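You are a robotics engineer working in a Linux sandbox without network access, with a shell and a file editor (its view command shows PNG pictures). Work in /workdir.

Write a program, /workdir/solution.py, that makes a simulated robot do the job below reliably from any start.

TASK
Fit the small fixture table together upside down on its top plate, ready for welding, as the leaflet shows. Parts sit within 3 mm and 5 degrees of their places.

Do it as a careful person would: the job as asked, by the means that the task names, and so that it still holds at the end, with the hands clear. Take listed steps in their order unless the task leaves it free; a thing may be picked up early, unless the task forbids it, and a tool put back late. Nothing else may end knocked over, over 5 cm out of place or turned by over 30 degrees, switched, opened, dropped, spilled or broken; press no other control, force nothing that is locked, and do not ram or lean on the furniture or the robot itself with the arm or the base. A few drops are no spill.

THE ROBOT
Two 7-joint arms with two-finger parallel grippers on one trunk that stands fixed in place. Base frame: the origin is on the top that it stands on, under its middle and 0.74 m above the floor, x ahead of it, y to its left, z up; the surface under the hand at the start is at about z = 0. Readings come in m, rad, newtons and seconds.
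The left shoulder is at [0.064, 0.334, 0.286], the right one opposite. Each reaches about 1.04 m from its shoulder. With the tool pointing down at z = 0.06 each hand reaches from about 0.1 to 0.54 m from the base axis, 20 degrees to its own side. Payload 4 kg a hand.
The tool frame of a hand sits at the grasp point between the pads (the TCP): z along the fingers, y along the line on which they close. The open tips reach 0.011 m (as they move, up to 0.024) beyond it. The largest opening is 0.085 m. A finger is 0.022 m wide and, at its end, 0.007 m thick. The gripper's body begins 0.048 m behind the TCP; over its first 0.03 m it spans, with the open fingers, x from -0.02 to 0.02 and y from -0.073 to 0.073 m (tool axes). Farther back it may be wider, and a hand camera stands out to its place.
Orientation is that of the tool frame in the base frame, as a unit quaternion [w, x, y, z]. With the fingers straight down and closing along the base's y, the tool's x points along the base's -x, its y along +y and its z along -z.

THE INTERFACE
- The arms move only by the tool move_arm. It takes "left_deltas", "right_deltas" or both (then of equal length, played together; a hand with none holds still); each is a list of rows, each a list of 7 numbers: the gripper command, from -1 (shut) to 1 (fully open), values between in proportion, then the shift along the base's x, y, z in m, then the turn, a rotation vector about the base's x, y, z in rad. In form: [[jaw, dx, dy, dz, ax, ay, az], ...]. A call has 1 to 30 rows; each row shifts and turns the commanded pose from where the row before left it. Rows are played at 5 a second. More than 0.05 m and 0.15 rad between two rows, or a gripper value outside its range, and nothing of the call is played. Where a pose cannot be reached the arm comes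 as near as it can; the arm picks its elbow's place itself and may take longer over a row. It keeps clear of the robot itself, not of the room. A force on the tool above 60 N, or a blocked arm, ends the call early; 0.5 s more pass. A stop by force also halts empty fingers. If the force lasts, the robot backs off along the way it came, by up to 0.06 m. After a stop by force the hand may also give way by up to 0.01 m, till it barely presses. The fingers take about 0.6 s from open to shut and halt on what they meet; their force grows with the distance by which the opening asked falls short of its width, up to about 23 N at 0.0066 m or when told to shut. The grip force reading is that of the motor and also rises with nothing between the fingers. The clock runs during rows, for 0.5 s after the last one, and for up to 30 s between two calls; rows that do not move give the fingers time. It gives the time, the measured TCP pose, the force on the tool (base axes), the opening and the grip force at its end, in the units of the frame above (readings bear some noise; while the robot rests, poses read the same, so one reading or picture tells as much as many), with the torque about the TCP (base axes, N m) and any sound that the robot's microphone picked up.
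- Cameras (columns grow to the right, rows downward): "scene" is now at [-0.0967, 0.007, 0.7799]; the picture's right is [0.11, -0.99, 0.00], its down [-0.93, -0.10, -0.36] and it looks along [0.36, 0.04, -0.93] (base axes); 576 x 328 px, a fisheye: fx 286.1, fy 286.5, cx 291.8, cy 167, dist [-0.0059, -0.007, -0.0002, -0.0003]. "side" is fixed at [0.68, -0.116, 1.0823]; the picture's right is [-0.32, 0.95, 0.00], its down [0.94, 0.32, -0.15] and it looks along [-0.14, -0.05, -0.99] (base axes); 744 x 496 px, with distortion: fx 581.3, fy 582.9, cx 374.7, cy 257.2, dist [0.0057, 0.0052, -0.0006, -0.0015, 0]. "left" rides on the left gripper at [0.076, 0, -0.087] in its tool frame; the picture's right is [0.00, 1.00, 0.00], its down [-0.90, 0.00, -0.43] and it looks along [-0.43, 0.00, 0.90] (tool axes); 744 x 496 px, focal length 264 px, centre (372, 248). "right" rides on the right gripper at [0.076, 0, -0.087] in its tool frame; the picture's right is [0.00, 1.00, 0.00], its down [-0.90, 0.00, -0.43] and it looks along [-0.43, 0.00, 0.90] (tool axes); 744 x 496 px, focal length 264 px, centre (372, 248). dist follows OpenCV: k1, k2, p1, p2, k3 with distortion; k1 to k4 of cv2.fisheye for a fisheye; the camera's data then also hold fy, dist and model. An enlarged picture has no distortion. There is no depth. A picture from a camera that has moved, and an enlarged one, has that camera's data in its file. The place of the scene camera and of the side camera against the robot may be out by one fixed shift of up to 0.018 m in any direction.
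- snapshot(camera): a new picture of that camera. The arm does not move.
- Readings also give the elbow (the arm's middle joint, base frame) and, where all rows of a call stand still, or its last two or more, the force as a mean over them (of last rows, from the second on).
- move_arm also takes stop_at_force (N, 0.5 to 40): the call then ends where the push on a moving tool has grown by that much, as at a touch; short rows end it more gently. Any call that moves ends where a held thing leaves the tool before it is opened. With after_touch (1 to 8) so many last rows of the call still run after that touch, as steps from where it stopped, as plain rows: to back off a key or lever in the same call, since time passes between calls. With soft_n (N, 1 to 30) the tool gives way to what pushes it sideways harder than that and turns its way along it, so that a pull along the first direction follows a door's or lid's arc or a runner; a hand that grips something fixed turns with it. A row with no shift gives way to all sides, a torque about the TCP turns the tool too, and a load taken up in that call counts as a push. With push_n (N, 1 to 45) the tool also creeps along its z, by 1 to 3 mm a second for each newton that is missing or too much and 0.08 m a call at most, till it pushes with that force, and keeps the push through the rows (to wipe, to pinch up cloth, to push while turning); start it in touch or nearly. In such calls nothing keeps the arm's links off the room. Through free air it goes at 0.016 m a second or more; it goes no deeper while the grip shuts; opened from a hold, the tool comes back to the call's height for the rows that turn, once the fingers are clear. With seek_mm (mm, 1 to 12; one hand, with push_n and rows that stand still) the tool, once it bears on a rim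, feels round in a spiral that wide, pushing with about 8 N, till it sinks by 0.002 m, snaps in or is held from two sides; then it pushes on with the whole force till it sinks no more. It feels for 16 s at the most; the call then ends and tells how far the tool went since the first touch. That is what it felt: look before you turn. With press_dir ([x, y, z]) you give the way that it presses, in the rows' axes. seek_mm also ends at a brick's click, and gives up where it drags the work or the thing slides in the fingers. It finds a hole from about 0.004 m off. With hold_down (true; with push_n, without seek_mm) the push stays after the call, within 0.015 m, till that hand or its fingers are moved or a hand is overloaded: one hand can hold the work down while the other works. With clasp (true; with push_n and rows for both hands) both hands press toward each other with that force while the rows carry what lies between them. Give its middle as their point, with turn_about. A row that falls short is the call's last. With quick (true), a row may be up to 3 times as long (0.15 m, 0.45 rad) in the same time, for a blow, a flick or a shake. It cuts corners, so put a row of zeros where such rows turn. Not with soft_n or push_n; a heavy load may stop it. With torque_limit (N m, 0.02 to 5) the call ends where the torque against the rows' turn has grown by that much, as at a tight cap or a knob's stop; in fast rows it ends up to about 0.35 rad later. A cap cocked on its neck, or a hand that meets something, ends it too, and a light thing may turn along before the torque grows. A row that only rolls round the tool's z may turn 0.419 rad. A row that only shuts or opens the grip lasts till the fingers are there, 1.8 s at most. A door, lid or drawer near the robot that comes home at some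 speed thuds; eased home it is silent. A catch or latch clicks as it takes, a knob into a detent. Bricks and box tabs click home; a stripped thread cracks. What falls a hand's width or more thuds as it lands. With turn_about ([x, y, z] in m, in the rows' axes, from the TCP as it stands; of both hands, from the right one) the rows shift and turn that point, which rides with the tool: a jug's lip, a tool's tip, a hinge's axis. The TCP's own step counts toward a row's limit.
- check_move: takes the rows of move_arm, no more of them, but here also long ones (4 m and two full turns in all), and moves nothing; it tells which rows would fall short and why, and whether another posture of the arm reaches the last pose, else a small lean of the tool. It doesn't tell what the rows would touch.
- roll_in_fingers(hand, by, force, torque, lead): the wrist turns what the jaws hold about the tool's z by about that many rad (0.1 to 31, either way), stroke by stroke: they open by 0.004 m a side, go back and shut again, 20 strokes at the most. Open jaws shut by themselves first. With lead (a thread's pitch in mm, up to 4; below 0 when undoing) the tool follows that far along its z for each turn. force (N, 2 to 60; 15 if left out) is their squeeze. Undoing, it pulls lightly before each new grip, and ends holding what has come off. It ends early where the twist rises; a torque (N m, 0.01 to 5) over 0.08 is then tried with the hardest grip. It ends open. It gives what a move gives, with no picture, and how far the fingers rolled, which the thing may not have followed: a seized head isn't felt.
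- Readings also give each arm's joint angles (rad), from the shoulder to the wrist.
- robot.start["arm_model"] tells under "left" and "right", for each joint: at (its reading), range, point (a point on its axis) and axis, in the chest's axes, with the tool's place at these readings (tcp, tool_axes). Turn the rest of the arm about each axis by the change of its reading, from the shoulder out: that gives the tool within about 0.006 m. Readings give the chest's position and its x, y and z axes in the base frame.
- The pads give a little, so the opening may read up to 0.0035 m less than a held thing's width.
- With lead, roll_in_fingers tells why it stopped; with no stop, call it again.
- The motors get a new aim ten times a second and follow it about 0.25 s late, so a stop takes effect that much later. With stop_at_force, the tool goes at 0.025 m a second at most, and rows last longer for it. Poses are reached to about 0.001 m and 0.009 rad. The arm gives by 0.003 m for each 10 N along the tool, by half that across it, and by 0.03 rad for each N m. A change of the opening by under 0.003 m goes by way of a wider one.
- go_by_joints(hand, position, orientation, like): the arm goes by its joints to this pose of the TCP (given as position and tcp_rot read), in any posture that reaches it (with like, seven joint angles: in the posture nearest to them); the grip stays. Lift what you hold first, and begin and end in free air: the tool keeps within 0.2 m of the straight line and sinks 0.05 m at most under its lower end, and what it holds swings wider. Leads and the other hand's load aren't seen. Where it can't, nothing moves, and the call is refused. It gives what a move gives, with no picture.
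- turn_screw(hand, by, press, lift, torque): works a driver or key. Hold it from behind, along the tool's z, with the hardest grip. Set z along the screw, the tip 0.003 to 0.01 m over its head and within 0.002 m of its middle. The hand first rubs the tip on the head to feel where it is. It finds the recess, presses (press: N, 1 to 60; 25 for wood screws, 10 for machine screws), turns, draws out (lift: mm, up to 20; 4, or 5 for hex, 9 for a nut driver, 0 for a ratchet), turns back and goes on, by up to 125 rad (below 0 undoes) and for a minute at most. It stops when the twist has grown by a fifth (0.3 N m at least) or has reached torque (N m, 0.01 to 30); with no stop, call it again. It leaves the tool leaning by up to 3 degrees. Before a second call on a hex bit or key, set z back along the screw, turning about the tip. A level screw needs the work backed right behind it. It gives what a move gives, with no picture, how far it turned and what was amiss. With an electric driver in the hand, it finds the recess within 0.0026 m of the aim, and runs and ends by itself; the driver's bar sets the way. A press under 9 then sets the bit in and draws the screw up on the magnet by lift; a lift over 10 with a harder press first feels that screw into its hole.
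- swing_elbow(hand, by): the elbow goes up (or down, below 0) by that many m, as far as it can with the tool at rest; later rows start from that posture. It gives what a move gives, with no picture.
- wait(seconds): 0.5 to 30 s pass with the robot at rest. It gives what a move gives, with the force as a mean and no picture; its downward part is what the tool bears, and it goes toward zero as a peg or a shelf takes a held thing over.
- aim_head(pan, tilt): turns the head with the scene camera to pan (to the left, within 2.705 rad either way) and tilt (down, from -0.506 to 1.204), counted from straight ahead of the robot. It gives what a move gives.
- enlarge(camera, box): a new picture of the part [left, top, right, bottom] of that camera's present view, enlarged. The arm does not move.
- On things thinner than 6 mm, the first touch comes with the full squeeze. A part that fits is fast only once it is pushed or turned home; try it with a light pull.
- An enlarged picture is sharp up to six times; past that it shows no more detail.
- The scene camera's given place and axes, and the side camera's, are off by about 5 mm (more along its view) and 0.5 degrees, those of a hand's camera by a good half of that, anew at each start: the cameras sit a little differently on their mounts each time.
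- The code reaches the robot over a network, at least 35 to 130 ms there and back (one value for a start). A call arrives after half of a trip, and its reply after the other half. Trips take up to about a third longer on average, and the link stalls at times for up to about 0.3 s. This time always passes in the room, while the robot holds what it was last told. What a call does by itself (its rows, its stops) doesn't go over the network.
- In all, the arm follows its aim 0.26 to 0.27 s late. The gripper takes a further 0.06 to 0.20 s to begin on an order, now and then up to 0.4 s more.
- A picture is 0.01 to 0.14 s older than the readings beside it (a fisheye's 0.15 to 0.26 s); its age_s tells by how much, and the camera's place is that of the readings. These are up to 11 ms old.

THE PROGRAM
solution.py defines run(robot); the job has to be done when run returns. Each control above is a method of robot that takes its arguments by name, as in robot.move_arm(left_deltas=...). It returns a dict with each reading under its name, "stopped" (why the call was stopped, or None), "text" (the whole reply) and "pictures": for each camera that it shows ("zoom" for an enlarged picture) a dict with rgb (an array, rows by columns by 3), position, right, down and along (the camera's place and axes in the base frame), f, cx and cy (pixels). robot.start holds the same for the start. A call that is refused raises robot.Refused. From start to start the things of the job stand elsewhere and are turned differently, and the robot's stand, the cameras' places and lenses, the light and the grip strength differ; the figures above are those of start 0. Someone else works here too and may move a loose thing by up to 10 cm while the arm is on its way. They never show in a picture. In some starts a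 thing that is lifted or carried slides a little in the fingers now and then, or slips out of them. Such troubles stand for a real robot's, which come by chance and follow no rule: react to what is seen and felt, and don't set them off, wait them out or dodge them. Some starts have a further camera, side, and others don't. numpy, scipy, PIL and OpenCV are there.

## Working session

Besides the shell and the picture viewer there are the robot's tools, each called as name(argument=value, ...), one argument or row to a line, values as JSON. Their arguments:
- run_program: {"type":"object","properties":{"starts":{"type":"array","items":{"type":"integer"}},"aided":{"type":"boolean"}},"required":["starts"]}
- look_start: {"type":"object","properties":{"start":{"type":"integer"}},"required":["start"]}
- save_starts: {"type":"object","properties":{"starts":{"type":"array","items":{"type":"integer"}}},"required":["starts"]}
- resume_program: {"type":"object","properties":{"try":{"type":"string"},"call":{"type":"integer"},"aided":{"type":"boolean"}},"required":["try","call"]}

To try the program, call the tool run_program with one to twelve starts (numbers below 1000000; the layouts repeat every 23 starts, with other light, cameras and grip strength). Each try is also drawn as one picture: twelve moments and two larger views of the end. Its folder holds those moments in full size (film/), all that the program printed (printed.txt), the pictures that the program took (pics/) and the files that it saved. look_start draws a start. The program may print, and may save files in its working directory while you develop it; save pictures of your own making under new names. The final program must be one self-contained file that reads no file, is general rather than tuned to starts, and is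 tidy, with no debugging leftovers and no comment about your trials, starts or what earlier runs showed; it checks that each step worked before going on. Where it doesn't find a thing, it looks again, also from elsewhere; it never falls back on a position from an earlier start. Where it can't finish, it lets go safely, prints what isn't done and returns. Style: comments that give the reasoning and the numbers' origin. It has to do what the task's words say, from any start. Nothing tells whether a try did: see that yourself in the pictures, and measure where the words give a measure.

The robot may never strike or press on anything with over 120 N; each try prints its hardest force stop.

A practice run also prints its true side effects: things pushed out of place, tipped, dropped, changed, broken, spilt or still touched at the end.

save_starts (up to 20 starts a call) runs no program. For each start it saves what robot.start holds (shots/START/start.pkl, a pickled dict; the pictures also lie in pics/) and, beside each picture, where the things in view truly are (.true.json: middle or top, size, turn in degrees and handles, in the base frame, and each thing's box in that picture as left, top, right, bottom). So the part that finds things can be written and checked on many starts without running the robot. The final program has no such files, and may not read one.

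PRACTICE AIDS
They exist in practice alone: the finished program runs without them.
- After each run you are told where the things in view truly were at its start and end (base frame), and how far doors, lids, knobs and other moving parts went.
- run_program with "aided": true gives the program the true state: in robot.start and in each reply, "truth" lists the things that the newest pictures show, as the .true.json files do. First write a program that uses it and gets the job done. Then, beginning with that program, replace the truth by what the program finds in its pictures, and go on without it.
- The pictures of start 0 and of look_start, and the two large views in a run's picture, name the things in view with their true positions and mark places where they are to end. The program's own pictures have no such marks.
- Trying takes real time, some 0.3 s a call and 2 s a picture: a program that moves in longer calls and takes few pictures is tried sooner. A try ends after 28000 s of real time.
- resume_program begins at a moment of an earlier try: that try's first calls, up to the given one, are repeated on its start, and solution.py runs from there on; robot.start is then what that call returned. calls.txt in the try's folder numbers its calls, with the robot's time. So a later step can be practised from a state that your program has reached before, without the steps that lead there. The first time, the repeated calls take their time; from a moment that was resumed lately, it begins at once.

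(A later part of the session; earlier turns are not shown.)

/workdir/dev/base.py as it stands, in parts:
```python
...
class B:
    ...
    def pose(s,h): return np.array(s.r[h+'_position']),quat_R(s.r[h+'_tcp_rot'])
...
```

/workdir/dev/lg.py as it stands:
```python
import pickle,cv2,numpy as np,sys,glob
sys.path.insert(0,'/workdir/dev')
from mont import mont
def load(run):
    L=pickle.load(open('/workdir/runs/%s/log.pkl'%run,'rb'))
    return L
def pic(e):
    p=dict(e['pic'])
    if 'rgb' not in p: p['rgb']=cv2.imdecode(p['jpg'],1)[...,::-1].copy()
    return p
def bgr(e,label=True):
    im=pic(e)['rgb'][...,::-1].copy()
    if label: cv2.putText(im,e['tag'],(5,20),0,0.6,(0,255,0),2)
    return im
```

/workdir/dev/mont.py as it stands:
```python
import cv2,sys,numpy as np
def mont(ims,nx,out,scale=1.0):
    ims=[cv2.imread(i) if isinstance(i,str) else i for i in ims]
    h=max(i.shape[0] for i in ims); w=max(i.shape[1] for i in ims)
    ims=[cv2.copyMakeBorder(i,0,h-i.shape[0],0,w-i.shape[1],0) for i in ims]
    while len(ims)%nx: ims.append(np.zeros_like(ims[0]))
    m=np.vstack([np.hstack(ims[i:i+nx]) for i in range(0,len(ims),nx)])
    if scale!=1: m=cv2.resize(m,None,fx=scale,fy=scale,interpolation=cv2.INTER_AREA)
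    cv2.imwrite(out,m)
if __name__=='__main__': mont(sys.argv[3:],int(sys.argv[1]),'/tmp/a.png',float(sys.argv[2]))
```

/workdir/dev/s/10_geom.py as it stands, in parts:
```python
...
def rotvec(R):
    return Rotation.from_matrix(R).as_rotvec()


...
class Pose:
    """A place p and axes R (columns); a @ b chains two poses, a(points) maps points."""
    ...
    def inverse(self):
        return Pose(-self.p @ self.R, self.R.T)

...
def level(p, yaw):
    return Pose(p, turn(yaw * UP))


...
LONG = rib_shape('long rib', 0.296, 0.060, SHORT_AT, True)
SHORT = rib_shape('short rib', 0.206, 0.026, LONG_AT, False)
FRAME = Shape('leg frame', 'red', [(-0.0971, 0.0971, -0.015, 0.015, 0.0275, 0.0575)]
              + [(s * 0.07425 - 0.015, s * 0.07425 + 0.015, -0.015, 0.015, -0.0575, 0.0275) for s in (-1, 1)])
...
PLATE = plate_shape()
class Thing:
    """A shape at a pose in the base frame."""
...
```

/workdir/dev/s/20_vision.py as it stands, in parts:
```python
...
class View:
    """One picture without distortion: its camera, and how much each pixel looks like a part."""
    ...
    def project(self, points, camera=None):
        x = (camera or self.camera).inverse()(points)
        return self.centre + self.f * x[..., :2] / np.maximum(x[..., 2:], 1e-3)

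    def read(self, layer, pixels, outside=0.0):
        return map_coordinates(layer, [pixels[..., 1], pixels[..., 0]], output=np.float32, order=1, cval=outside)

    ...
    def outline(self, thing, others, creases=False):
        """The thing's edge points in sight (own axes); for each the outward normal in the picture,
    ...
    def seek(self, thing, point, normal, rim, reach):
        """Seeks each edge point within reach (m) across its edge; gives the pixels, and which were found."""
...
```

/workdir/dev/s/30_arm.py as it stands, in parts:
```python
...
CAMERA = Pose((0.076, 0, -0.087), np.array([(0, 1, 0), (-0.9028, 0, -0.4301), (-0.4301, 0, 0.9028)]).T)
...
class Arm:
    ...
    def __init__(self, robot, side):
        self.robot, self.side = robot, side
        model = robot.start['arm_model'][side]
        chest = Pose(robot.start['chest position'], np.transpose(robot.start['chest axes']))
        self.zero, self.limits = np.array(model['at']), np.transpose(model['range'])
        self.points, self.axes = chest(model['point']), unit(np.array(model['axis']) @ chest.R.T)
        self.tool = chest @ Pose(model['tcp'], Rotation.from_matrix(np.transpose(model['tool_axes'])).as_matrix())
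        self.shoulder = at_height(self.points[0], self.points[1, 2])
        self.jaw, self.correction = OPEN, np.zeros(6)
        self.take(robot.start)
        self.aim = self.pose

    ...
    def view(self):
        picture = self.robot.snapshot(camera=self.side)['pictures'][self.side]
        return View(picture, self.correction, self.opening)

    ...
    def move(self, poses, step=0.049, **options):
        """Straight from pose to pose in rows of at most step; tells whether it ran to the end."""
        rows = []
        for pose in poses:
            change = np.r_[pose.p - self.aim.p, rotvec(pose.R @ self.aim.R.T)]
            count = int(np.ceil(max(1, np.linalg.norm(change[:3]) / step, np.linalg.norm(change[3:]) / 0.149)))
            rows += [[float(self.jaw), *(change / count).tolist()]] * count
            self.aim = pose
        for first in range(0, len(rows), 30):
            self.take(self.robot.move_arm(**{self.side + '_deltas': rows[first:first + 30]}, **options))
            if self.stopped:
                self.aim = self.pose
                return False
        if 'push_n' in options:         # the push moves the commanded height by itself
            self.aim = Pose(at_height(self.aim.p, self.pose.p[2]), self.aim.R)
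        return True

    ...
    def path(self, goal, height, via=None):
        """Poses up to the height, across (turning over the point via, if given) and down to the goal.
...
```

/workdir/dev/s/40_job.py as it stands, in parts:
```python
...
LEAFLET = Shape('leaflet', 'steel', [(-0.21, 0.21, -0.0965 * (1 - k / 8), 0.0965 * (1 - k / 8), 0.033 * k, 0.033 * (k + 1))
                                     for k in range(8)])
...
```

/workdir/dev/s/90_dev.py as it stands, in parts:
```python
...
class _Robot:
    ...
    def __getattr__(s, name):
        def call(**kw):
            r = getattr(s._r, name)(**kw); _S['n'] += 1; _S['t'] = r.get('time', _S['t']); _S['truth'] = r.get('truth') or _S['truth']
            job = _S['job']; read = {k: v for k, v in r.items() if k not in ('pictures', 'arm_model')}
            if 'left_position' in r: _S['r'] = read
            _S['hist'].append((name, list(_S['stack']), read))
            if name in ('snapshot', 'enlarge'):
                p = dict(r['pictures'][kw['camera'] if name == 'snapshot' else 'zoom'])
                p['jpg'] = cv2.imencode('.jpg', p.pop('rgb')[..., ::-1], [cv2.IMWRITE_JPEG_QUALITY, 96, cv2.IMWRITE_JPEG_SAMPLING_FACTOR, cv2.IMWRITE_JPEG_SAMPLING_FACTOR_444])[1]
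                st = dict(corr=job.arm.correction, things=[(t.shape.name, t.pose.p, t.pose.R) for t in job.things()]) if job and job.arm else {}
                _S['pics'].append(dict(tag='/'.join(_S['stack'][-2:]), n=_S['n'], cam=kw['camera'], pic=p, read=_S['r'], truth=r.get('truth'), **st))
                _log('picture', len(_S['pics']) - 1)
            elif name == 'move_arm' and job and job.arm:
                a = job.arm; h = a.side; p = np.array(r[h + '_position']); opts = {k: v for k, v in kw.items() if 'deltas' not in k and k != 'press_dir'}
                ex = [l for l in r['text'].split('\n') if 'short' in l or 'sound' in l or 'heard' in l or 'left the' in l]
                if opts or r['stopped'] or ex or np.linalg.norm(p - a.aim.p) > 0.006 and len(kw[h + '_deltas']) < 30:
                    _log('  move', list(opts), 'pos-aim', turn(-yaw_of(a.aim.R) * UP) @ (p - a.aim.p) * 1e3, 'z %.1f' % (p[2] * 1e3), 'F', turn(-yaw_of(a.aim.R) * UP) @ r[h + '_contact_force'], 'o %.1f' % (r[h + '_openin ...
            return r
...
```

run_program(
  starts=[24,28,30],
  aided=true,
)

```text
start 24: the program ran to its end; ended at 367 s after 207 calls; force stops 0; side effects: none; picture: runs/016_start24/film.png
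truly, at the start (base frame, m): long rib middle [0.817, 0.175, 0.024], turned -90.0 degrees; short rib middle [0.217, 0.135, 0.024], turned -90.0 degrees; long rib middle [0.772, 0.175, 0.024], turned -90.0 degrees; short rib middle [0.172, 0.135, 0.024], turned -90.0 degrees; long rib middle [0.727, 0.175, 0.024], turned -90.0 degrees; short rib middle [0.127, 0.135, 0.024], turned -90.0 degrees; long rib middle [0.682, 0.175, 0.024], turned -90.0 degrees; short rib middle [0.082, 0.135, 0.024], turned -90.0 degrees; red leg frame middle [0.545, 0.317, 0.058], turned 167.0 degrees; red leg frame middle [0.238, 0.312, 0.058], turned -15.0 degrees; leaflet middle [0.536, -0.139, 0.133], turned -176.0 degrees; slotted top plate middle [0.45, 0.135, 0.003], turned -180.0 degrees
truly, at the end (base frame, m): long rib middle [0.45, 0.192, 0.021], turned -180.0 degrees; short rib middle [0.349, 0.135, 0.021], turned -90.0 degrees; long rib middle [0.45, 0.227, 0.021], turned 180.0 degrees; short rib middle [0.551, 0.135, 0.021], turned -90.0 degrees; long rib middle [0.45, 0.079, 0.021], turned 0.0 degrees; short rib middle [0.313, 0.135, 0.021], turned -90.0 degrees; long rib middle [0.45, 0.043, 0.021], turned 0.0 degrees; short rib middle [0.587, 0.135, 0.021], turned -90.0 degrees; red leg frame middle [0.545, 0.317, 0.058], turned 167.0 degrees; red leg frame middle [0.33, 0.135, 0.063], turned -90.0 degrees; slotted top plate middle [0.45, 0.135, 0.003], turned -180.0 degrees
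Not done: a leg frame could not be fitted; 9 of 10 parts are fitted.

start 28: the program ran to its end; ended at 113 s after 56 calls; force stops 0; side effects: none; picture: runs/016_start28/film.png
truly, at the start (base frame, m): long rib middle [0.817, 0.175, 0.024], turned -90.0 degrees; short rib middle [0.217, 0.135, 0.024], turned -90.0 degrees; long rib middle [0.772, 0.175, 0.024], turned -90.0 degrees; short rib middle [0.172, 0.135, 0.024], turned -90.0 degrees; long rib middle [0.728, 0.175, 0.024], turned -90.0 degrees; short rib middle [0.127, 0.135, 0.024], turned -90.0 degrees; long rib middle [0.683, 0.175, 0.024], turned -90.0 degrees; short rib middle [0.083, 0.135, 0.024], turned -90.0 degrees; red leg frame middle [0.556, 0.289, 0.058], turned -12.0 degrees; red leg frame middle [0.311, 0.312, 0.058], turned -29.0 degrees; leaflet middle [0.526, -0.116, 0.133], turned -173.0 degrees; slotted top plate middle [0.45, 0.135, 0.003], turned -180.0 degrees
truly, at the end (base frame, m): long rib middle [0.817, 0.175, 0.024], turned -90.0 degrees; short rib middle [0.217, 0.135, 0.024], turned -90.0 degrees; long rib middle [0.452, 0.174, 0.007], turned -179.0 degrees; short rib middle [0.172, 0.135, 0.024], turned -90.0 degrees; long rib middle [0.45, 0.079, 0.021], turned 0.0 degrees; short rib middle [0.127, 0.135, 0.024], turned -90.0 degrees; long rib middle [0.683, 0.175, 0.024], turned -90.0 degrees; short rib middle [0.083, 0.135, 0.024], turned -90.0 degrees; red leg frame middle [0.556, 0.311, 0.058], turned -30.0 degrees; red leg frame middle [0.311, 0.312, 0.058], turned -29.0 degrees; slotted top plate middle [0.45, 0.135, 0.003], turned -180.0 degrees; leaflet middle [0.526, -0.116, 0.133], turned -173.0 degrees
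Not done: fallen; 1 of 10 parts are fitted.

start 30: the program ran to its end; ended at 561 s after 363 calls; force stops 0; side effects: none; picture: runs/016_start30/film.png
truly, at the start (base frame, m): long rib middle [0.182, -0.065, 0.024], turned 135.0 degrees; short rib middle [0.578, 0.387, 0.024], turned 135.0 degrees; long rib middle [0.214, -0.034, 0.024], turned 135.0 degrees; short rib middle [0.61, 0.419, 0.024], turned 135.0 degrees; long rib middle [0.246, -0.002, 0.024], turned 135.0 degrees; short rib middle [0.642, 0.451, 0.024], turned 135.0 degrees; long rib middle [0.278, 0.03, 0.024], turned 135.0 degrees; short rib middle [0.674, 0.483, 0.024], turned 135.0 degrees; red leg frame middle [0.543, 0.117, 0.058], turned -130.0 degrees; red leg frame middle [0.755, 0.314, 0.058], turned 55.0 degrees; slotted top plate middle [0.414, 0.223, 0.003], turned 45.0 degrees; leaflet middle [0.287, 0.526, 0.133], turned 31.0 degrees
truly, at the end (base frame, m): long rib middle [0.374, 0.263, 0.021], turned -135.0 degrees; short rib middle [0.317, 0.126, 0.021], turned 135.0 degrees; long rib middle [0.454, 0.183, 0.021], turned -135.0 degrees; short rib middle [0.51, 0.319, 0.021], turned 135.0 degrees; long rib middle [0.479, 0.158, 0.021], turned -135.0 degrees; short rib middle [0.342, 0.151, 0.021], turned 135.0 degrees; long rib middle [0.348, 0.288, 0.021], turned -135.0 degrees; short rib middle [0.486, 0.295, 0.021], turned 135.0 degrees; red leg frame middle [0.543, 0.117, 0.058], turned -130.0 degrees; red leg frame middle [0.755, 0.314, 0.058], turned 55.0 degrees; slotted top plate middle [0.414, 0.223, 0.003], turned 45.0 degrees
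Not done: fallen; 8 of 10 parts are fitted.
```

```bash
cd /workdir/runs; head -75 016_start24/trace.txt | cut -c1-190; echo ...; tail -32 016_start24/trace.txt | cut -c1-190; echo; tail -22 016_start28/trace.txt | cut -c1-200
```

```text
   0.0 #0  > survey
  17.6 #4   > head_view 0 1.10
  18.8 #6    picture 0
  18.8 #6   < head_view .
  18.8 #6   < find_plate plate@(0.4346 0.1480 0.0097 y-0.5 t1)
  22.1 #7   > calibrate
  24.5 #9    picture 1
  24.5 #9    < find_plate plate@(0.4460 0.1333 0.0026 y-0.4 t0)
  28.0 #11    picture 2
  30.4 #13    picture 3
  33.3 #15    picture 4
  36.0 #17    picture 5
  36.0 #17   < calibrate .
  36.0 #17   > add_standing leg frame . . 0.48
  36.0 #17    < measure 0.92 leg frame@(0.5445 0.3178 0.0575 y167.4 t0) vs truth [ 0.6 -0.7 -0.5] yaw 0.4 tilt 0.0/0 0.97 0.92
  36.0 #17   > add_standing long rib . . 0.48
  36.0 #17    < measure 0.70 long rib@(0.7275 0.1763 0.0236 y90.2 t1) vs truth [-1.3  0.5 -0.4] yaw 0.2 tilt 0.6/0 0.88 0.70
  36.0 #17    < measure 0.90 long rib@(0.8169 0.1771 0.0241 y90.4 t2) vs truth [-2.1 -0.1  0.1] yaw 0.4 tilt 1.7/0 0.92 0.90
  36.0 #17    < measure 0.58 long rib@(0.7723 0.1767 0.0238 y90.2 t1) vs truth [-1.7  0.3 -0.2] yaw 0.2 tilt 1.1/0 0.78 0.58
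  36.0 #17    < measure 0.58 long rib@(0.7723 0.1767 0.0238 y90.2 t1) vs truth [-1.7  0.3 -0.2] yaw 0.2 tilt 1.1/0 0.78 0.58
  36.0 #17   > add_standing short rib . . 0.48
  36.0 #17    < measure 0.76 short rib@(0.1717 0.1335 0.0236 y90.3 t2) vs truth [ 1.5 -0.3 -0.4] yaw 0.3 tilt 1.7/0 0.84 0.76
  36.0 #17    < measure 0.73 short rib@(0.0818 0.1330 0.0239 y90.3 t2) vs truth [ 2.  -0.2 -0.1] yaw 0.3 tilt 2.1/0 0.89 0.73
  36.0 #17    < measure 0.61 short rib@(0.1268 0.1331 0.0239 y90.3 t2) vs truth [ 1.9 -0.2 -0.1] yaw 0.3 tilt 1.6/0 0.85 0.61
  36.0 #17    < measure 0.74 short rib@(0.2167 0.1338 0.0238 y90.3 t2) vs truth [ 1.2 -0.3 -0.2] yaw 0.3 tilt 1.6/0 0.82 0.74
  36.0 #17  < survey ['le', 'lo', 'lo', 'sh', 'sh', 'sh', 'sh'] ['vs truth [  -6.1   26.4 -133. ] yaw -7.3 tilt 0.0/0'] [ 0.1  0.8  7.2  0.4 -3.8 -7.1]
  36.0 #17  > fit_part long rib (0.0000 -0.0565 0.0185 y0.0 t0)
  36.0 #17   > pick long rib@(0.7275 0.1763 0.0236 y90.2 t1) (0.4500 0.0783 0.0210 y0.3 t0)
  36.0 #17    < plan_grip lean -0.00 tip 0.00
  46.0 #19    picture 6
  46.0 #19    < measure 0.95 long rib@(0.7274 0.1750 0.0238 y90.3 t1) vs truth [ 0.   0.4 -0.2] yaw 0.3 tilt 0.6/0 1.00 0.95
  46.0 #19    < plan_grip lean -0.00 tip 0.00
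  50.8 #21      move ['stop_at_force'] pos-aim [ 1.1 -0.3 -0.8] z 36.0 F [-0.1 -0.3 -0.1] o 21.4  
  53.0 #23   < pick (0.4500 0.0783 0.0210 y0.3 t0) vs truth [ 0.4 -0.2  0.2] yaw 0.3 tilt 0.1/0
  53.0 #23   > seat (0.0000 -0.0565 0.0185 y0.0 t0)
  58.8 #25    picture 7
  58.8 #25    < track_plate True 0.94 1.00 plate@(0.4495 0.1349 0.0024 y0.3 t0) vs truth [ 0.5  0.1 -0.6] yaw 0.3 tilt 0.0/0 [0.6 0.7 7.4]
  62.5 #27      move ['stop_at_force'] pos-aim [-0.4 -0.4 -0.8] z 39.2 F [ 0.5 -0.  -2. ] o 3.9  
  62.5 #27    > work_home (0.4589 0.0785 0.0330 y0.3 t180) .
  63.9 #28       move ['stop_at_force'] pos-aim [ 0.6 -0.1  2.8] z 32.8 F [-1.3  0.4 -3.3] o 3.9 stopped in row 3 (left hand):  
  63.9 #28    < work_home True vs truth [ 0.5  0.3 -0.3] yaw 0.2 tilt 0.2/0
  63.9 #28   < seat True
  63.9 #28   > let_go
  66.8 #30   > overview
  70.4 #32    picture 8
  70.4 #32   < track_plate True 1.00 0.96 plate@(0.4499 0.1347 0.0025 y0.3 t0) vs truth [ 0.1  0.3 -0.5] yaw 0.3 tilt 0.0/0 [0.7 0.6 6.6]
  70.4 #32   < sits True long rib@(0.4505 0.0778 0.0208 y0.5 t0) vs truth [ 0.5 -0.2 -0.2] yaw 0.5 tilt 0.5/0 1.00 0.80
  70.4 #32  > fit_part long rib (0.0000 0.0565 0.0185 y0.0 t0)
  70.4 #32   > pick long rib@(0.8169 0.1771 0.0241 y90.4 t2) (0.4496 0.1912 0.0210 y0.3 t0)
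  70.4 #32    < plan_grip lean -0.40 tip -0.12
  77.1 #34    picture 9
  77.1 #34    < measure 0.71 long rib@(0.8172 0.1751 0.0239 y90.3 t0) vs truth [-0.1  0.2 -0.1] yaw 0.3 tilt 0.3/0 0.96 0.71
  77.1 #34    < plan_grip lean -0.25 tip -0.13
  81.4 #36      move ['stop_at_force'] pos-aim [-0.1 -1.5 -0.1] z 36.6 F [ 0.6  0.4 -0.1] o 21.2  
  83.8 #38   < pick (0.4496 0.1912 0.0210 y0.3 t0) vs truth [-0.2 -0.3 -0.3] yaw 0.2 tilt 7.1/7
  83.8 #38   > seat (0.0000 0.0565 0.0185 y0.0 t0)
  90.5 #40    picture 10
  90.5 #40    < track_plate True 0.95 0.90 plate@(0.4502 0.1352 0.0024 y0.2 t0) vs truth [-0.2 -0.2 -0.6] yaw 0.2 tilt 0.0/0 [1.  0.7 9.8]
  94.2 #42      move ['stop_at_force'] pos-aim [ 0.1 -0.4 -1.1] z 38.8 F [-0.2  0.3 -2.6] o 4.1  
  94.2 #42    > work_home (0.4578 0.1917 0.0329 y0.2 t166) .
  95.5 #43       move ['stop_at_force'] pos-aim [-0.1 -1.2  6.8] z 36.7 F [ 0.3 -0.3 -4. ] o 4.1 stopped in row 3 (left hand):  
  96.9 #44       move ['push_n'] pos-aim [-0.  -1.  -3.1] z 33.6 F [ 0.4 -3.   0.1] o 4.1  
  96.9 #44    < work_home True vs truth [-0.  -0.1 -0.4] yaw 0.3 tilt 0.3/0
  96.9 #44   < seat True
  96.9 #44   > let_go
  99.5 #46   > overview
 103.3 #48    picture 11
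 103.3 #48   < track_plate True 1.00 0.95 plate@(0.4499 0.1349 0.0024 y0.3 t0) vs truth [ 0.1  0.1 -0.6] yaw 0.3 tilt 0.0/0 [0.7 0.6 6.8]
 103.3 #48   < sits True long rib@(0.4494 0.1919 0.0210 y0.3 t1) vs truth [0.6 0.1 0. ] yaw 0.3 tilt 0.7/0 1.00 0.68
 103.3 #48  > fit_part long rib (0.0000 -0.0920 0.0185 y0.0 t0)
 103.3 #48   > search long rib
 106.6 #50    picture 12
 106.6 #50    > add_standing long rib . . 0.30
 106.6 #50     < measure 0.47 long rib@(0.2951 -0.1515 0.0240 y68.1 t2) vs truth [-154.9 -229.5    3. ] yaw 68.1 tilt 2.3/0 0.52 0.47
 110.7 #52    picture 13
...
 354.9 #197    picture 51
 354.9 #197    > add_standing leg frame . . 0.30
 354.9 #197     < measure 0.94 leg frame@(0.5445 0.3178 0.0575 y167.4 t0) vs truth [ 0.7 -0.6 -0.5] yaw 0.4 tilt 0.0/0 0.95 0.94
 354.9 #197   > pick leg frame@(0.5445 0.3178 0.0575 y167.4 t0) (0.5693 0.1353 0.0627 y90.2 t0)
 354.9 #197    < plan_grip lean -0.00 tip 0.00
 357.8 #199    picture 52
 357.8 #199    < measure 0.50 leg frame@(0.5452 0.3163 0.0575 y167.4 t0) vs truth [-0.4  0.6 -0.5] yaw 0.4 tilt 0.0/0 0.64 0.50
 357.8 #199    > add_standing leg frame . . 0.15
 357.8 #199     < measure 0.50 leg frame@(0.5452 0.3163 0.0576 y167.4 t0) vs truth [-0.4  0.6 -0.4] yaw 0.4 tilt 0.0/0 0.64 0.50
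 357.8 #199   < pick None None
 357.8 #199   > search leg frame
 360.0 #201    picture 53
 360.0 #201    > add_standing leg frame . . 0.30
 360.0 #201     < measure 0.93 leg frame@(0.5446 0.3176 0.0575 y167.3 t0) vs truth [ 0.5 -0.5 -0.5] yaw 0.3 tilt 0.0/0 0.93 0.94
 360.0 #201   > pick leg frame@(0.5446 0.3176 0.0575 y167.3 t0) (0.5693 0.1353 0.0627 y90.2 t0)
 360.0 #201    < plan_grip lean -0.00 tip 0.00
 362.1 #203    picture 54
 362.1 #203    < measure 0.33 leg frame@(0.5451 0.3165 0.0575 y167.5 t0) vs truth [-0.2  0.5 -0.5] yaw 0.5 tilt 0.0/0 0.60 0.33
 362.1 #203    > add_standing leg frame . . 0.15
 362.1 #203   < pick None None
 362.1 #203   > search leg frame
 364.4 #205    picture 55
 364.4 #205    > add_standing leg frame . . 0.30
 364.4 #205     < measure 0.94 leg frame@(0.5443 0.3179 0.0575 y167.4 t0) vs truth [ 0.8 -0.7 -0.5] yaw 0.4 tilt 0.0/0 0.98 0.94
 364.4 #205   > pick leg frame@(0.5443 0.3179 0.0575 y167.4 t0) (0.5693 0.1353 0.0627 y90.2 t0)
 364.4 #205    < plan_grip lean -0.00 tip 0.00
 366.5 #207    picture 56
 366.5 #207    < measure 0.25 leg frame@(0.5449 0.3164 0.0576 y167.4 t0) vs truth [-0.   0.6 -0.4] yaw 0.4 tilt 0.0/0 0.64 0.25
 366.5 #207    > add_standing leg frame . . 0.15
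 366.5 #207   < pick None None
 366.5 #207   ! fit_part GiveUp('a leg frame could not be fitted') 
 366.5 #207  END

  90.9 #44   < track_plate True 1.00 0.99 plate@(0.4509 0.1352 0.0026 y0.4 t0) vs truth [-0.9 -0.2 -0.4] yaw 0.4 tilt 0.0/0 [0.7 0.6 7.2]
  90.9 #44   < sits True long rib@(0.4516 0.0786 0.0207 y0.6 t0) vs truth [ 1.6 -0.4 -0.3] yaw 0.6 tilt 0.5/0 1.00 0.85
  90.9 #44  > fit_part long rib (0.0000 0.0565 0.0185 y0.0 t0)
  90.9 #44   > pick long rib@(0.7730 0.1771 0.0245 y90.3 t0) (0.4504 0.1917 0.0211 y0.4 t0)
  90.9 #44    < plan_grip lean -0.15 tip -0.01
  96.9 #46    picture 10
  96.9 #46    < measure 0.79 long rib@(0.7750 0.1756 0.0243 y90.3 t7) vs truth [-0.6  3.   0.3] yaw 0.3 tilt 6.7/0 0.99 0.79
  96.9 #46    < plan_grip lean -0.15 tip -0.02
 101.2 #48      move ['stop_at_force'] pos-aim [ 0.2 -0.1  1. ] z 38.3 F [ 0.8 -0.4  0.1] o 22.0  
 103.7 #50   < pick (0.4504 0.1917 0.0211 y0.4 t0) vs truth [-0.2  0.2 23.3] yaw 0.3 tilt 0.8/3
 103.7 #50   > seat (0.0000 0.0565 0.0185 y0.0 t0)
 109.7 #51      move [] pos-aim [ 0.7 -1.2  3. ] z 183.0 F [-0.5  0.1  0.2] o 4.0  ['heard: thud']
 109.7 #52    picture 11
 109.7 #52    < track_plate True 0.69 0.80 plate@(0.4514 0.1368 0.0024 y0.2 t0) vs truth [-1.4 -1.8 -0.6] yaw 0.2 tilt 0.0/0 [ 1.2  1.1 13.6]
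 110.9 #53      move [] pos-aim [ 1.3 -2.3 97.9] z 174.8 F [ 0.7 -0.6 -1.5] o 0.0 stopped in row 2 (left hand):  ['stopped in row 2 (left hand): the held thing left the tool; the commanded pose is now
 110.9 #53    ! seat Dropped() [([0.817, 0.175, 0.024], -90.0, 0), ([0.452, 0.174, 0.007], -179.0, 90), ([0.45, 0.079, 0.021], 0.0, 0), ([0.683, 0.175, 0.024], -90.0, 0)]
 110.9 #53   > find_again
 113.2 #56    picture 12
 113.2 #56    > add_standing long rib . . 0.15
 113.2 #56    ! find_again GiveUp('fallen') 
 113.2 #56   ! fit_part GiveUp('fallen') 
 113.2 #56  END
```

```bash
cd /workdir/dev; cat > tv.py <<'E'
import sys,time; sys.path.insert(0,'/workdir/dev')
from lg import *
for f in sorted(glob.glob('/workdir/dev/s/[0-8]*.py')): exec(compile(open(f).read(),f,'exec'))
np.set_printoptions(precision=2,suppress=True,linewidth=170)
SH={'long rib':LONG,'short rib':SHORT,'red leg frame':FRAME}
BY={'long rib':LONG,'short rib':SHORT,'leg frame':FRAME,'plate':PLATE,'leaflet':LEAFLET}
def view(e,corr=None):
    if corr is None: corr=e.get('corr',np.zeros(6))
    return View(pic(e),np.zeros(6) if e['cam']=='scene' else corr,None if e['cam']=='scene' else e['read'][e['cam']+'_opening'])
def known(e): return [Thing(BY[n],Pose(p,R)) for n,p,R in e['things'] if n in BY]
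def tthing(t):
    return Thing(SH.get(t['name'],PLATE),level(t['centre'] if t['name'] in SH else [*t['centre'][:2],0.0025],np.radians(t['yaw'])))
def draw(v,things,others=(),z=1):
    im=np.clip(v.rgb[...,::-1],0,255).astype('u1'); im[v.clear==0]=im[v.clear==0]//2+60
    im=cv2.resize(im,None,fx=z,fy=z,interpolation=cv2.INTER_CUBIC)
    for t in things:
        point,normal,rim,_=v.outline(t,[o for o in others if o is not t],t.shape in (LONG,SHORT)); pixel,found=v.seek(t,point,normal,rim,0); u=v.project(t.pose(point))
        ok=found&(np.abs(((u-pixel)*normal).sum(1))<1)
        for q,o in zip(u,ok): cv2.circle(im,tuple(np.int32(((q+.5)*z-.5)*16)),14,(0,255,0) if o else (255,0,255),-1,cv2.LINE_AA,4)
    return im
def diff(t,tt):
    d=tt.pose.inverse()@t.pose
    if d.R[0,0]<0: d=d@level((0,0,0),np.pi)
    return np.r_[d.p*1e3,np.degrees(rotvec(d.R))]
def calib(L):
    return next(e['corr'] for e in L if 'corr' in e and e['corr'].any())
E
cat > /tmp/m.py <<'E'
exec(open('/workdir/dev/tv.py').read())
L=load('016_start24'); c=calib(L)
v=view(L[54]); th=Thing(FRAME,level((0.5451,0.3165,0.0575),np.radians(167.5)))
ims=[draw(v,[th],[],2)[200:900,400:1144],draw(view(L[1],c),[]),draw(view(L[2],c),[]),bgr(load('016_start28')[12])]
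ims[0]=cv2.resize(ims[0],None,fx=496/700,fy=496/700)
v=view(L[0]); ims.append(np.dstack([np.uint8((v.mask['steel']>0.5)&(v.rgb.min(2)>0.9*133))*255]*3)[:496]); ims.append(draw(v,[])[:496])
mont(ims,2,'/tmp/a.png')
E
python /tmp/m.py; cd ../runs; grep -n "!\|False\|> grip_anew" 016_start30/trace.txt | cut -c1-250 | head -20; grep -c picture 016_start30/trace.txt
```

```text
167: 185.0 #102    < work_home False vs truth [-0.5  0.3  0.2] yaw 0.5 tilt 0.4/1
168: 185.0 #102    > grip_anew (-0.0000 -0.0920 0.0185 y0.0 t0)
226: 254.1 #148    < work_home False vs truth [0.2 0.3 0.3] yaw 0.1 tilt 0.1/0
227: 254.1 #148    > grip_anew (-0.1015 0.0000 0.0185 y-90.0 t0)
545: 558.9 #360    ! pick Dropped() [([0.543, 0.117, 0.058], -130.0, 0), ([0.755, 0.314, 0.058], 55.0, 0)]
552: 560.8 #363    ! find_again GiveUp('fallen') 
553: 560.8 #363   ! fit_part GiveUp('fallen') 
114
```

View /tmp/a.png

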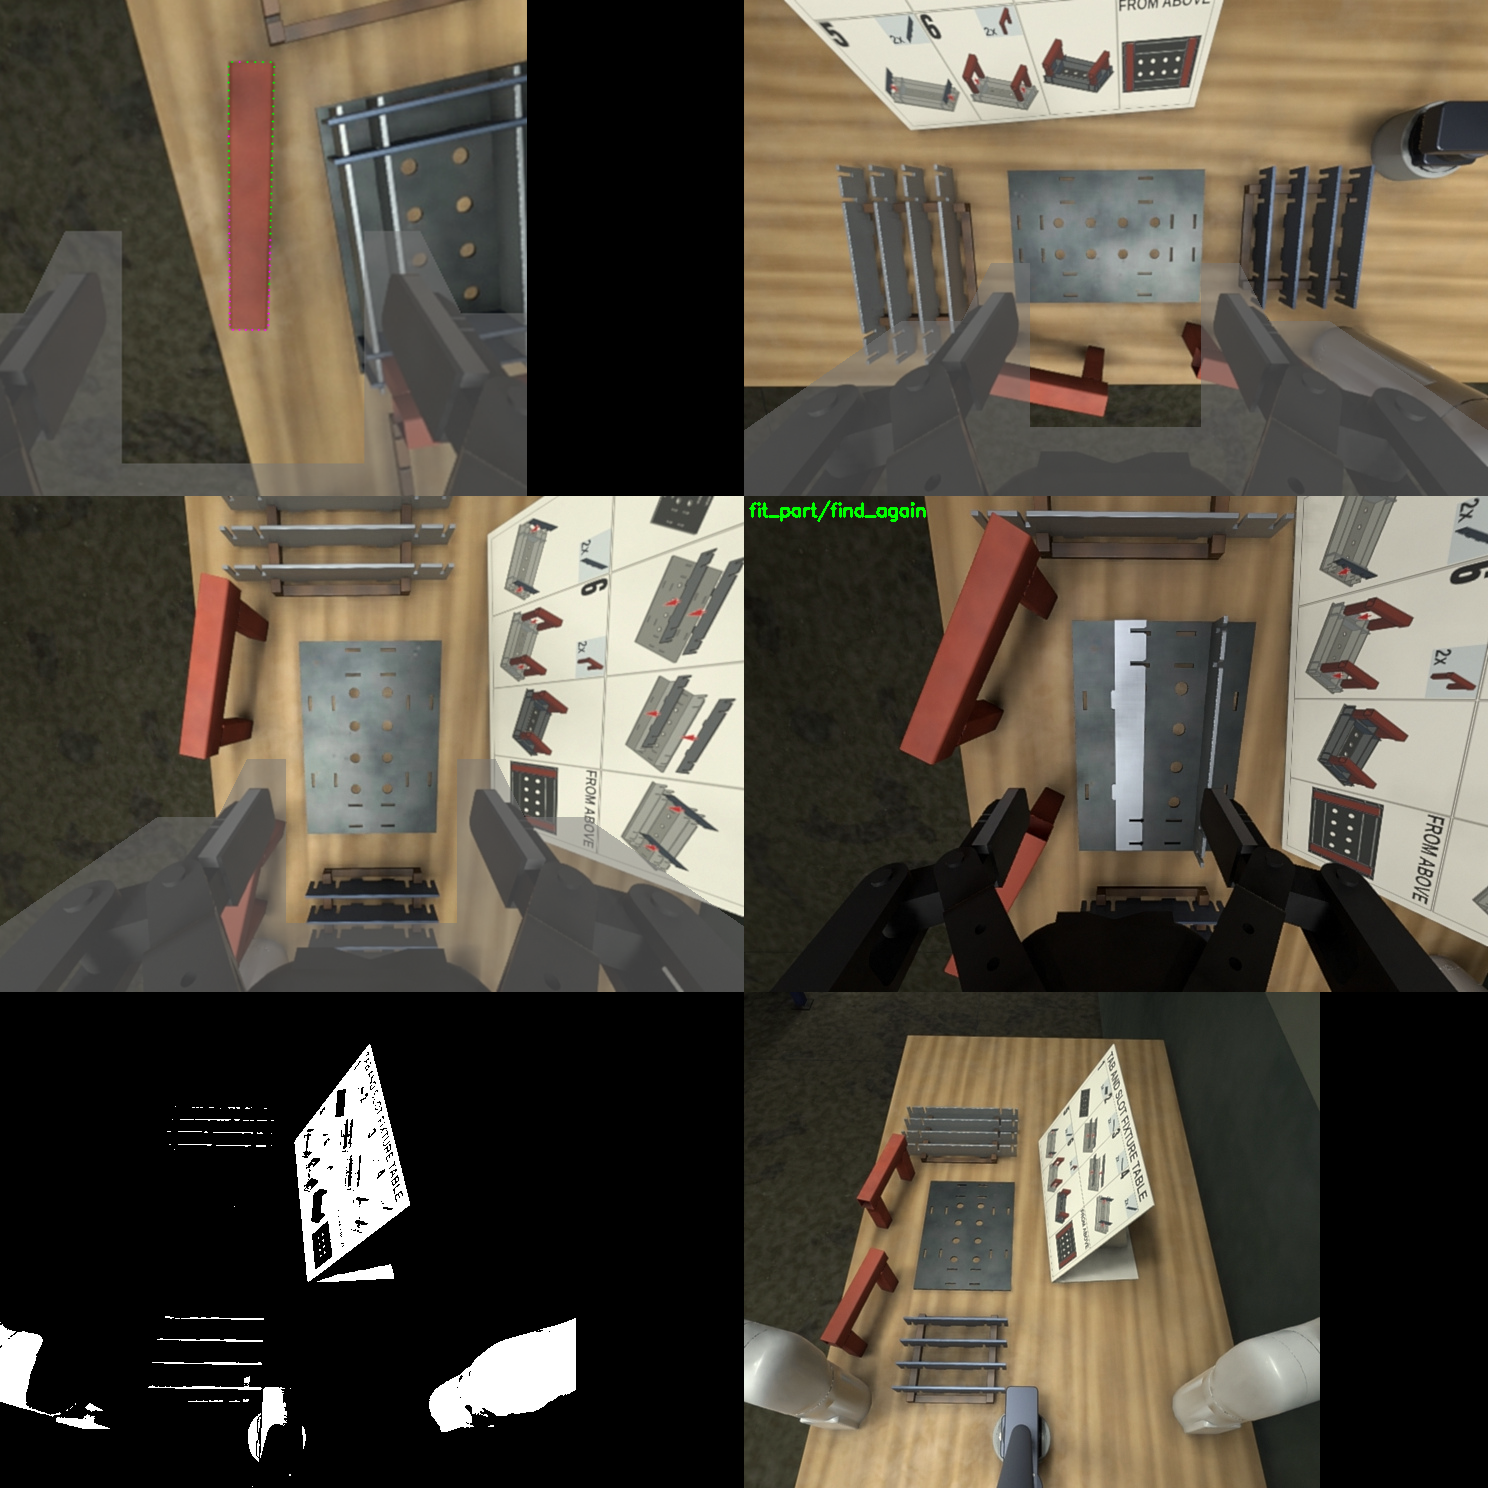

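```bash
cd /workdir/runs; sed -n '152,176p;214,236p;536,546p' 016_start30/trace.txt | cut -c1-170 | grep -v picture; cd ../dev; cat > /tmp/m.py <<'E'
exec(open('/workdir/dev/tv.py').read())
L=load('016_start24')
v=view(L[54]); th=Thing(FRAME,level((0.5451,0.3165,0.0575),np.radians(167.5)))
u=np.int32(v.project(th.pose([(x,0,0.0575) for x in (-0.08,0,0.08)]))); l=np.log(v.rgb[u[:,1],u[:,0]]); print(np.c_[l[:,0]-l[:,1],l[:,1]-l[:,2]].ravel())
H=pickle.load(open('/workdir/runs/016_start24/hist.pkl','rb'))
d=[]
for a,b in zip(H,H[1:]):
    if b[0]=='snapshot' and a[0]=='move_arm': 
        e=[e for e in L if e['read'] is not None and e['read'].get('time')==a[2]['time'] or e['n']==H.index(b)+1][-1]
        w,x,y,z=a[2]['left_tcp_rot']; T=Pose(a[2]['left_position'],Rotation.from_quat([x,y,z,w]).as_matrix())@CAMERA
        d.append(np.linalg.norm(T.p-e['pic']['position'])*1e3)
print(np.array(d)); print(H[8][2].keys())
E
python /tmp/m.py
```

```text
 163.3 #89    < measure 0.92 long rib@(0.2459 -0.0023 0.0237 y135.4 t0) vs truth [-0.1  0.3 -0.3] yaw 0.4 tilt 0.0/0 1.00 0.92
 163.3 #89    < plan_grip lean -0.00 tip 0.00
 167.4 #91      move ['stop_at_force'] pos-aim [-0.3 -0.4 -0.4] z 36.3 F [ 0.4 -0.3  0.2] o 21.4  
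 169.8 #93   < pick (0.4802 0.1583 0.0208 y45.4 t0) vs truth [-0.7  0.6 -0.3] yaw 0.3 tilt 0.3/0
 169.8 #93   > seat (-0.0000 -0.0920 0.0185 y0.0 t0)
 175.5 #95    < track_plate True 0.93 0.93 plate@(0.4145 0.2218 0.0022 y45.4 t0) vs truth [-0.5 -1.2 -0.8] yaw 0.4 tilt 0.0/0 [0.7 0.8 8.7]
 179.0 #97      move ['stop_at_force'] pos-aim [-0.5  1.  -0.8] z 39.5 F [ 0.4  0.7 -3. ] o 4.1  
 179.0 #97    > work_home (0.4854 0.1626 0.0333 y45.4 t180) .
 180.3 #98       move ['stop_at_force'] pos-aim [ 0.  -0.5  7.4] z 37.7 F [-0.1  0.4 -2.4] o 4.1 stopped in row 3 (left hand):  
 181.5 #99       move ['push_n'] pos-aim [ 0.6 -0.7 -0.5] z 37.2 F [-0.1 -1.9  1.6] o 4.1  
 182.7 #100       move ['push_n'] pos-aim [ 0.3  1.1 -1. ] z 36.2 F [-1.6  2.2  0.8] o 4.1  
 183.8 #101       move ['push_n'] pos-aim [0.3 2.4 0. ] z 36.2 F [-1.7  4.7  2.2] o 4.1  
 185.0 #102       move ['push_n'] pos-aim [ 0.4  1.  -0.5] z 35.7 F [-0.5  3.3 -0.1] o 4.1  
 185.0 #102    < work_home False vs truth [-0.5  0.3  0.2] yaw 0.5 tilt 0.4/1
 185.0 #102    > grip_anew (-0.0000 -0.0920 0.0185 y0.0 t0)
 187.7 #104       move ['stop_at_force'] pos-aim [ 0.3 -0.4  4.4] z 37.7 F [-0.  -0.6 -3.1] o 4.1 stopped in row 4 (left hand):  
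 191.0 #107    < grip_anew None vs truth [-0.4  0.2 -0.3] yaw -0.4 tilt 0.1/0
 192.6 #109    < track_plate True 0.96 0.91 plate@(0.4138 0.2222 0.0021 y45.4 t0) vs truth [-0.7 -0.4 -0.9] yaw 0.4 tilt 0.0/0 [0.7 0.9 9. ]
 196.0 #111      move ['stop_at_force'] pos-aim [0.6 0.6 0.3] z 40.9 F [ 0.4  1.  -3.2] o 3.8  
 196.0 #111    > work_home (0.4846 0.1630 0.0336 y45.4 t180) .
 197.5 #112       move ['stop_at_force'] pos-aim [-0.2  0.1  2.2] z 32.8 F [ 0.6  0.8 -2.6] o 3.8 stopped in row 3 (left hand):  
 197.5 #112    < work_home True vs truth [-0.4 -0.3 -1.2] yaw 0.0 tilt 0.1/0
 238.0 #137      move ['stop_at_force'] pos-aim [-0.7  0.2 -0.7] z 36.3 F [0.1 0.7 0.3] o 21.3  
 240.2 #139   < pick (0.3440 0.1511 0.0207 y-44.5 t0) vs truth [ 0.3 -0.4  0.5] yaw 0.4 tilt 0.1/0
 240.2 #139   > seat (-0.1015 0.0000 0.0185 y-90.0 t0)
 243.5 #141    < track_plate True 0.94 0.81 plate@(0.4142 0.2230 0.0024 y45.4 t0) vs truth [ 0.1 -0.2 -0.6] yaw 0.4 tilt 0.0/0 [0.9 0.8 8.8]
 246.8 #143      move ['stop_at_force'] pos-aim [0.  0.3 0.3] z 73.6 F [-0.2  0.5 -2.3] o 4.0  
 246.8 #143    > work_home (0.3484 0.1453 0.0343 y-44.6 t180) .
 249.4 #144       move ['stop_at_force'] pos-aim [-0.3  0.1  6.7] z 38.0 F [-1.6 -2.  -3.3] o 4.0 stopped in row 10 (left hand): 
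 250.6 #145       move ['push_n'] pos-aim [-0.2 -1.4 -0.1] z 37.9 F [-1.2 -5.7  2.5] o 4.0  
 251.8 #146       move ['push_n'] pos-aim [-0.2  0.1  0. ] z 37.9 F [-2.9 -3.4  0.8] o 4.0  
 252.9 #147       move ['push_n'] pos-aim [-0.3  1.4  0. ] z 37.9 F [-2.2  0.1  1.3] o 4.0  
 254.1 #148       move ['push_n'] pos-aim [-0.3 -0.1 -0.1] z 37.8 F [-2.3 -1.9  1.7] o 4.0  
 254.1 #148    < work_home False vs truth [0.2 0.3 0.3] yaw 0.1 tilt 0.1/0
 254.1 #148    > grip_anew (-0.1015 0.0000 0.0185 y-90.0 t0)
 257.4 #150       move ['stop_at_force'] pos-aim [ 0.9 -0.1  4. ] z 70.3 F [ 0.9  0.8 -2.8] o 4.0 stopped in row 4 (left hand):  
 260.5 #153    < grip_anew None vs truth [ 1.8  0.1 -0.1] yaw 0.5 tilt 0.1/0
 261.9 #155    < track_plate True 0.96 0.79 plate@(0.4135 0.2235 0.0025 y45.3 t0) vs truth [-0.   0.7 -0.5] yaw 0.3 tilt 0.0/0 [1.  0.8 9.4]
 265.2 #157      move ['stop_at_force'] pos-aim [-0.6  0.1 -0. ] z 73.5 F [ 0.5  0.5 -2.2] o 4.1  
 265.2 #157    > work_home (0.3476 0.1459 0.0345 y-44.7 t180) .
 267.9 #158       move ['stop_at_force'] pos-aim [-1.1 -0.3  6.4] z 37.9 F [-2.2 -0.3 -2.5] o 4.1 stopped in row 10 (left hand): 
 269.3 #159       move ['push_n'] pos-aim [-1.2 -1.5 -0.3] z 37.6 F [-5.4 -3.5  1.4] o 4.1  
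 270.4 #160       move ['push_n'] pos-aim [-1.2 -0.1  0. ] z 37.6 F [-3.3 -0.8  4. ] o 4.1  
 550.4 #355   > pick leg frame@(0.7577 0.3141 0.0575 y55.2 t0) (0.3303 0.1375 0.0624 y135.4 t0)
 550.4 #355    < plan_grip lean -0.00 tip -0.00
 553.4 #356      move [] pos-aim [75.3 86.6  1.4] z 278.1 F [ 0.2 -0.3 -0.2] o 85.0  
 553.4 #357    < measure 0.62 leg frame@(0.7565 0.3149 0.0576 y55.4 t0) vs truth [ 1.6 -0.8 -0.4] yaw 0.4 tilt 0.1/0 0.86 0.62
 553.4 #357    < plan_grip lean -0.00 tip -0.00
 554.9 #358      move [] pos-aim [75.4 87.7 46.7] z 194.8 F [0.6 0.3 0.3] o 50.9  ['left hand out of reach, approached as far as the arm can: row 3 (row 3: joint 1 at its
 557.5 #359      move ['stop_at_force'] pos-aim [77.2 87.6 46. ] z 149.1 F [-0.8 -0.3  0.5] o 50.9  
 558.9 #360      move [] pos-aim [77.2 87.8 46.1] z 149.2 F [-0.4 -0.1  1.1] o 0.1  
 558.9 #360    ! pick Dropped() [([0.543, 0.117, 0.058], -130.0, 0), ([0.755, 0.314, 0.058], 55.0, 0)]
 558.9 #360   > find_again
[0.56 0.16 0.57 0.18 0.54 0.17]
[1.01 0.52 0.66 1.35 0.98 1.47 1.27 1.03 0.45 0.84 0.92 1.08 0.75 1.1  1.25 1.36 0.34 0.74 0.83 0.77 1.06 1.28 1.01 1.11 1.22 1.3  1.08 0.84 0.87 1.36 0.98 0.79 1.03
 1.19 0.59 1.31 1.01 0.83 0.97 0.87 1.02 0.79 0.9  0.7  0.73 0.72 0.88 1.01 0.68 1.   0.66 0.96 1.24 0.65 0.76 1.07]
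dict_keys(['stopped', 'text', 'taken', 'truth'])
```

```bash
cd /workdir/dev; cat > /tmp/m.py <<'E'
exec(open('/workdir/dev/tv.py').read())
for run in ('016_start24','016_start30'):
  L=load(run); out=[]
  for e in L[1:]:
    r=e['read']; w,x,y,z=r['left_tcp_rot']; T=Pose(r['left_position'],Rotation.from_quat([x,y,z,w]).as_matrix())@CAMERA
    v=e['pic']; G=Pose(v['position'],np.column_stack([v['right'],v['down'],v['along']])); d=T.inverse()@G
    out.append(np.r_[d.p*1e3,rotvec(d.R)*1e3])
  out=np.array(out); print(out.mean(0),out.std(0))
print(r['text'][-700:])
E
python /tmp/m.py; cd ../runs; for r in 016_start24 016_start30; do grep "track_plate\|work_home [TF]\|push_n" $r/trace.txt | awk '/push_n/{n++;next} /work_home/{printf "[%s %d] ",$5,n;n=0;next} {printf "%s%s %s | ",substr($8,8),$9,$11}'; echo; done;  grep "out of reach" 016_start30/trace.txt | head -3| cut -c1-250; grep -o "joint 1 at its[^)]*)" 016_start30/calls.txt | head -2
```

```text
[ 0.4  -0.52  0.48 -0.77 -0.17 -1.31] [0.3  0.37 0.28 0.99 1.28 1.24]
[ 0.25 -0.58  0.35  0.36 -0.79 -0.39] [0.29 0.28 0.21 1.46 1.37 1.2 ]
0.812]
left_elbow: [0.4554, 0.2872, 0.4232]
left hand out of reach, approached as far as the arm can: row 2 (row 2: joint 1 at its end (1 is at the shoulder); short by 0.036 m and 0.035 rad)
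right_position: [0.6359, -0.2415, 0.8247]
right_tcp_rot: [-0.047, 0.755, 0.057, 0.651]
right_contact_force: [0.0, 0.6, 0.0]
right_moment: [-0.04, 0.0, -0.04]
right_opening: 0.0856
right_grasp_force: 0.1
right_joint angles: [0.119, 0.021, -0.035, 1.0, 0.009, 0.698, -0.003]
right_elbow: [0.0692, -0.333, 0.7083]
left joints allow a turn about the tool's z of: [3.84, -2.094]
chest position: [0.0001, 0.0001, 0.2859]
chest axes: [[1.0, 0.0, 0.0], [0.0, 1.0, 0.0], [0.0, 0.0, 1.0]]
head pan, tilt: [0.002, 1.098]
0.44950.1349 y0.3 | [True 0] 0.44990.1347 y0.3 | 0.45020.1352 y0.2 | [True 1] 0.44990.1349 y0.3 | 0.44950.1347 y0.3 | [True 0] 0.44990.1349 y0.3 | 0.45050.1353 y0.3 | [True 2] 0.45010.1350 y0.3 | 0.44960.1351 y0.3 | [True 1] 0.44990.1347 y0.3 | 0.45010.1342 y0.2 | [True 0] 0.45000.1347 y0.3 | 0.45010.1352 y0.2 | [True 1] 0.45020.1349 y0.3 | 0.45000.1340 y0.3 | [True 0] 0.45000.1348 y0.3 | 0.45030.1350 y0.3 | [True 0] 0.45010.1347 y0.2 | 
0.41420.2225 y45.4 | [True 1] 0.41460.2237 y45.3 | 0.41390.2238 y45.3 | [True 1] 0.41470.2229 y45.4 | 0.41450.2218 y45.4 | [False 4] 0.41380.2222 y45.4 | [True 0] 0.41460.2229 y45.5 | 0.41370.2237 y45.3 | [True 0] 0.41510.2235 y45.5 | 0.41420.2230 y45.4 | [False 4] 0.41350.2235 y45.3 | [True 17] 0.41510.2233 y45.4 | 0.41500.2225 y45.4 | [True 0] 0.41380.2226 y45.4 | 0.41370.2232 y45.4 | [True 0] 0.41510.2240 y45.5 | 0.41390.2216 y45.4 | [True 0] 0.41410.2224 y45.4 | 
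 134.1 #71      move [] pos-aim [ 15.8 345.1 -79.9] z 262.1 F [ 0.2  0.7 -0.7] o 85.0  ['left hand out of reach, approached as far as the arm can: row 2 (row 2: joint 1 at its end']
 136.1 #73      move [] pos-aim [-40.3 146.8 -80.1] z 261.9 F [0.2 0.3 0.2] o 85.0  ['left hand out of reach, approached as far as the arm can: row 1 (row 1: joint 1 at its end']
 138.6 #75      move [] pos-aim [117.3  55.9 -78. ] z 264.0 F [-0.1  0.4 -0.1] o 85.0  ['left hand out of reach, approached as far as the arm can: row 3 (row 3: joint 1 at its end']
```

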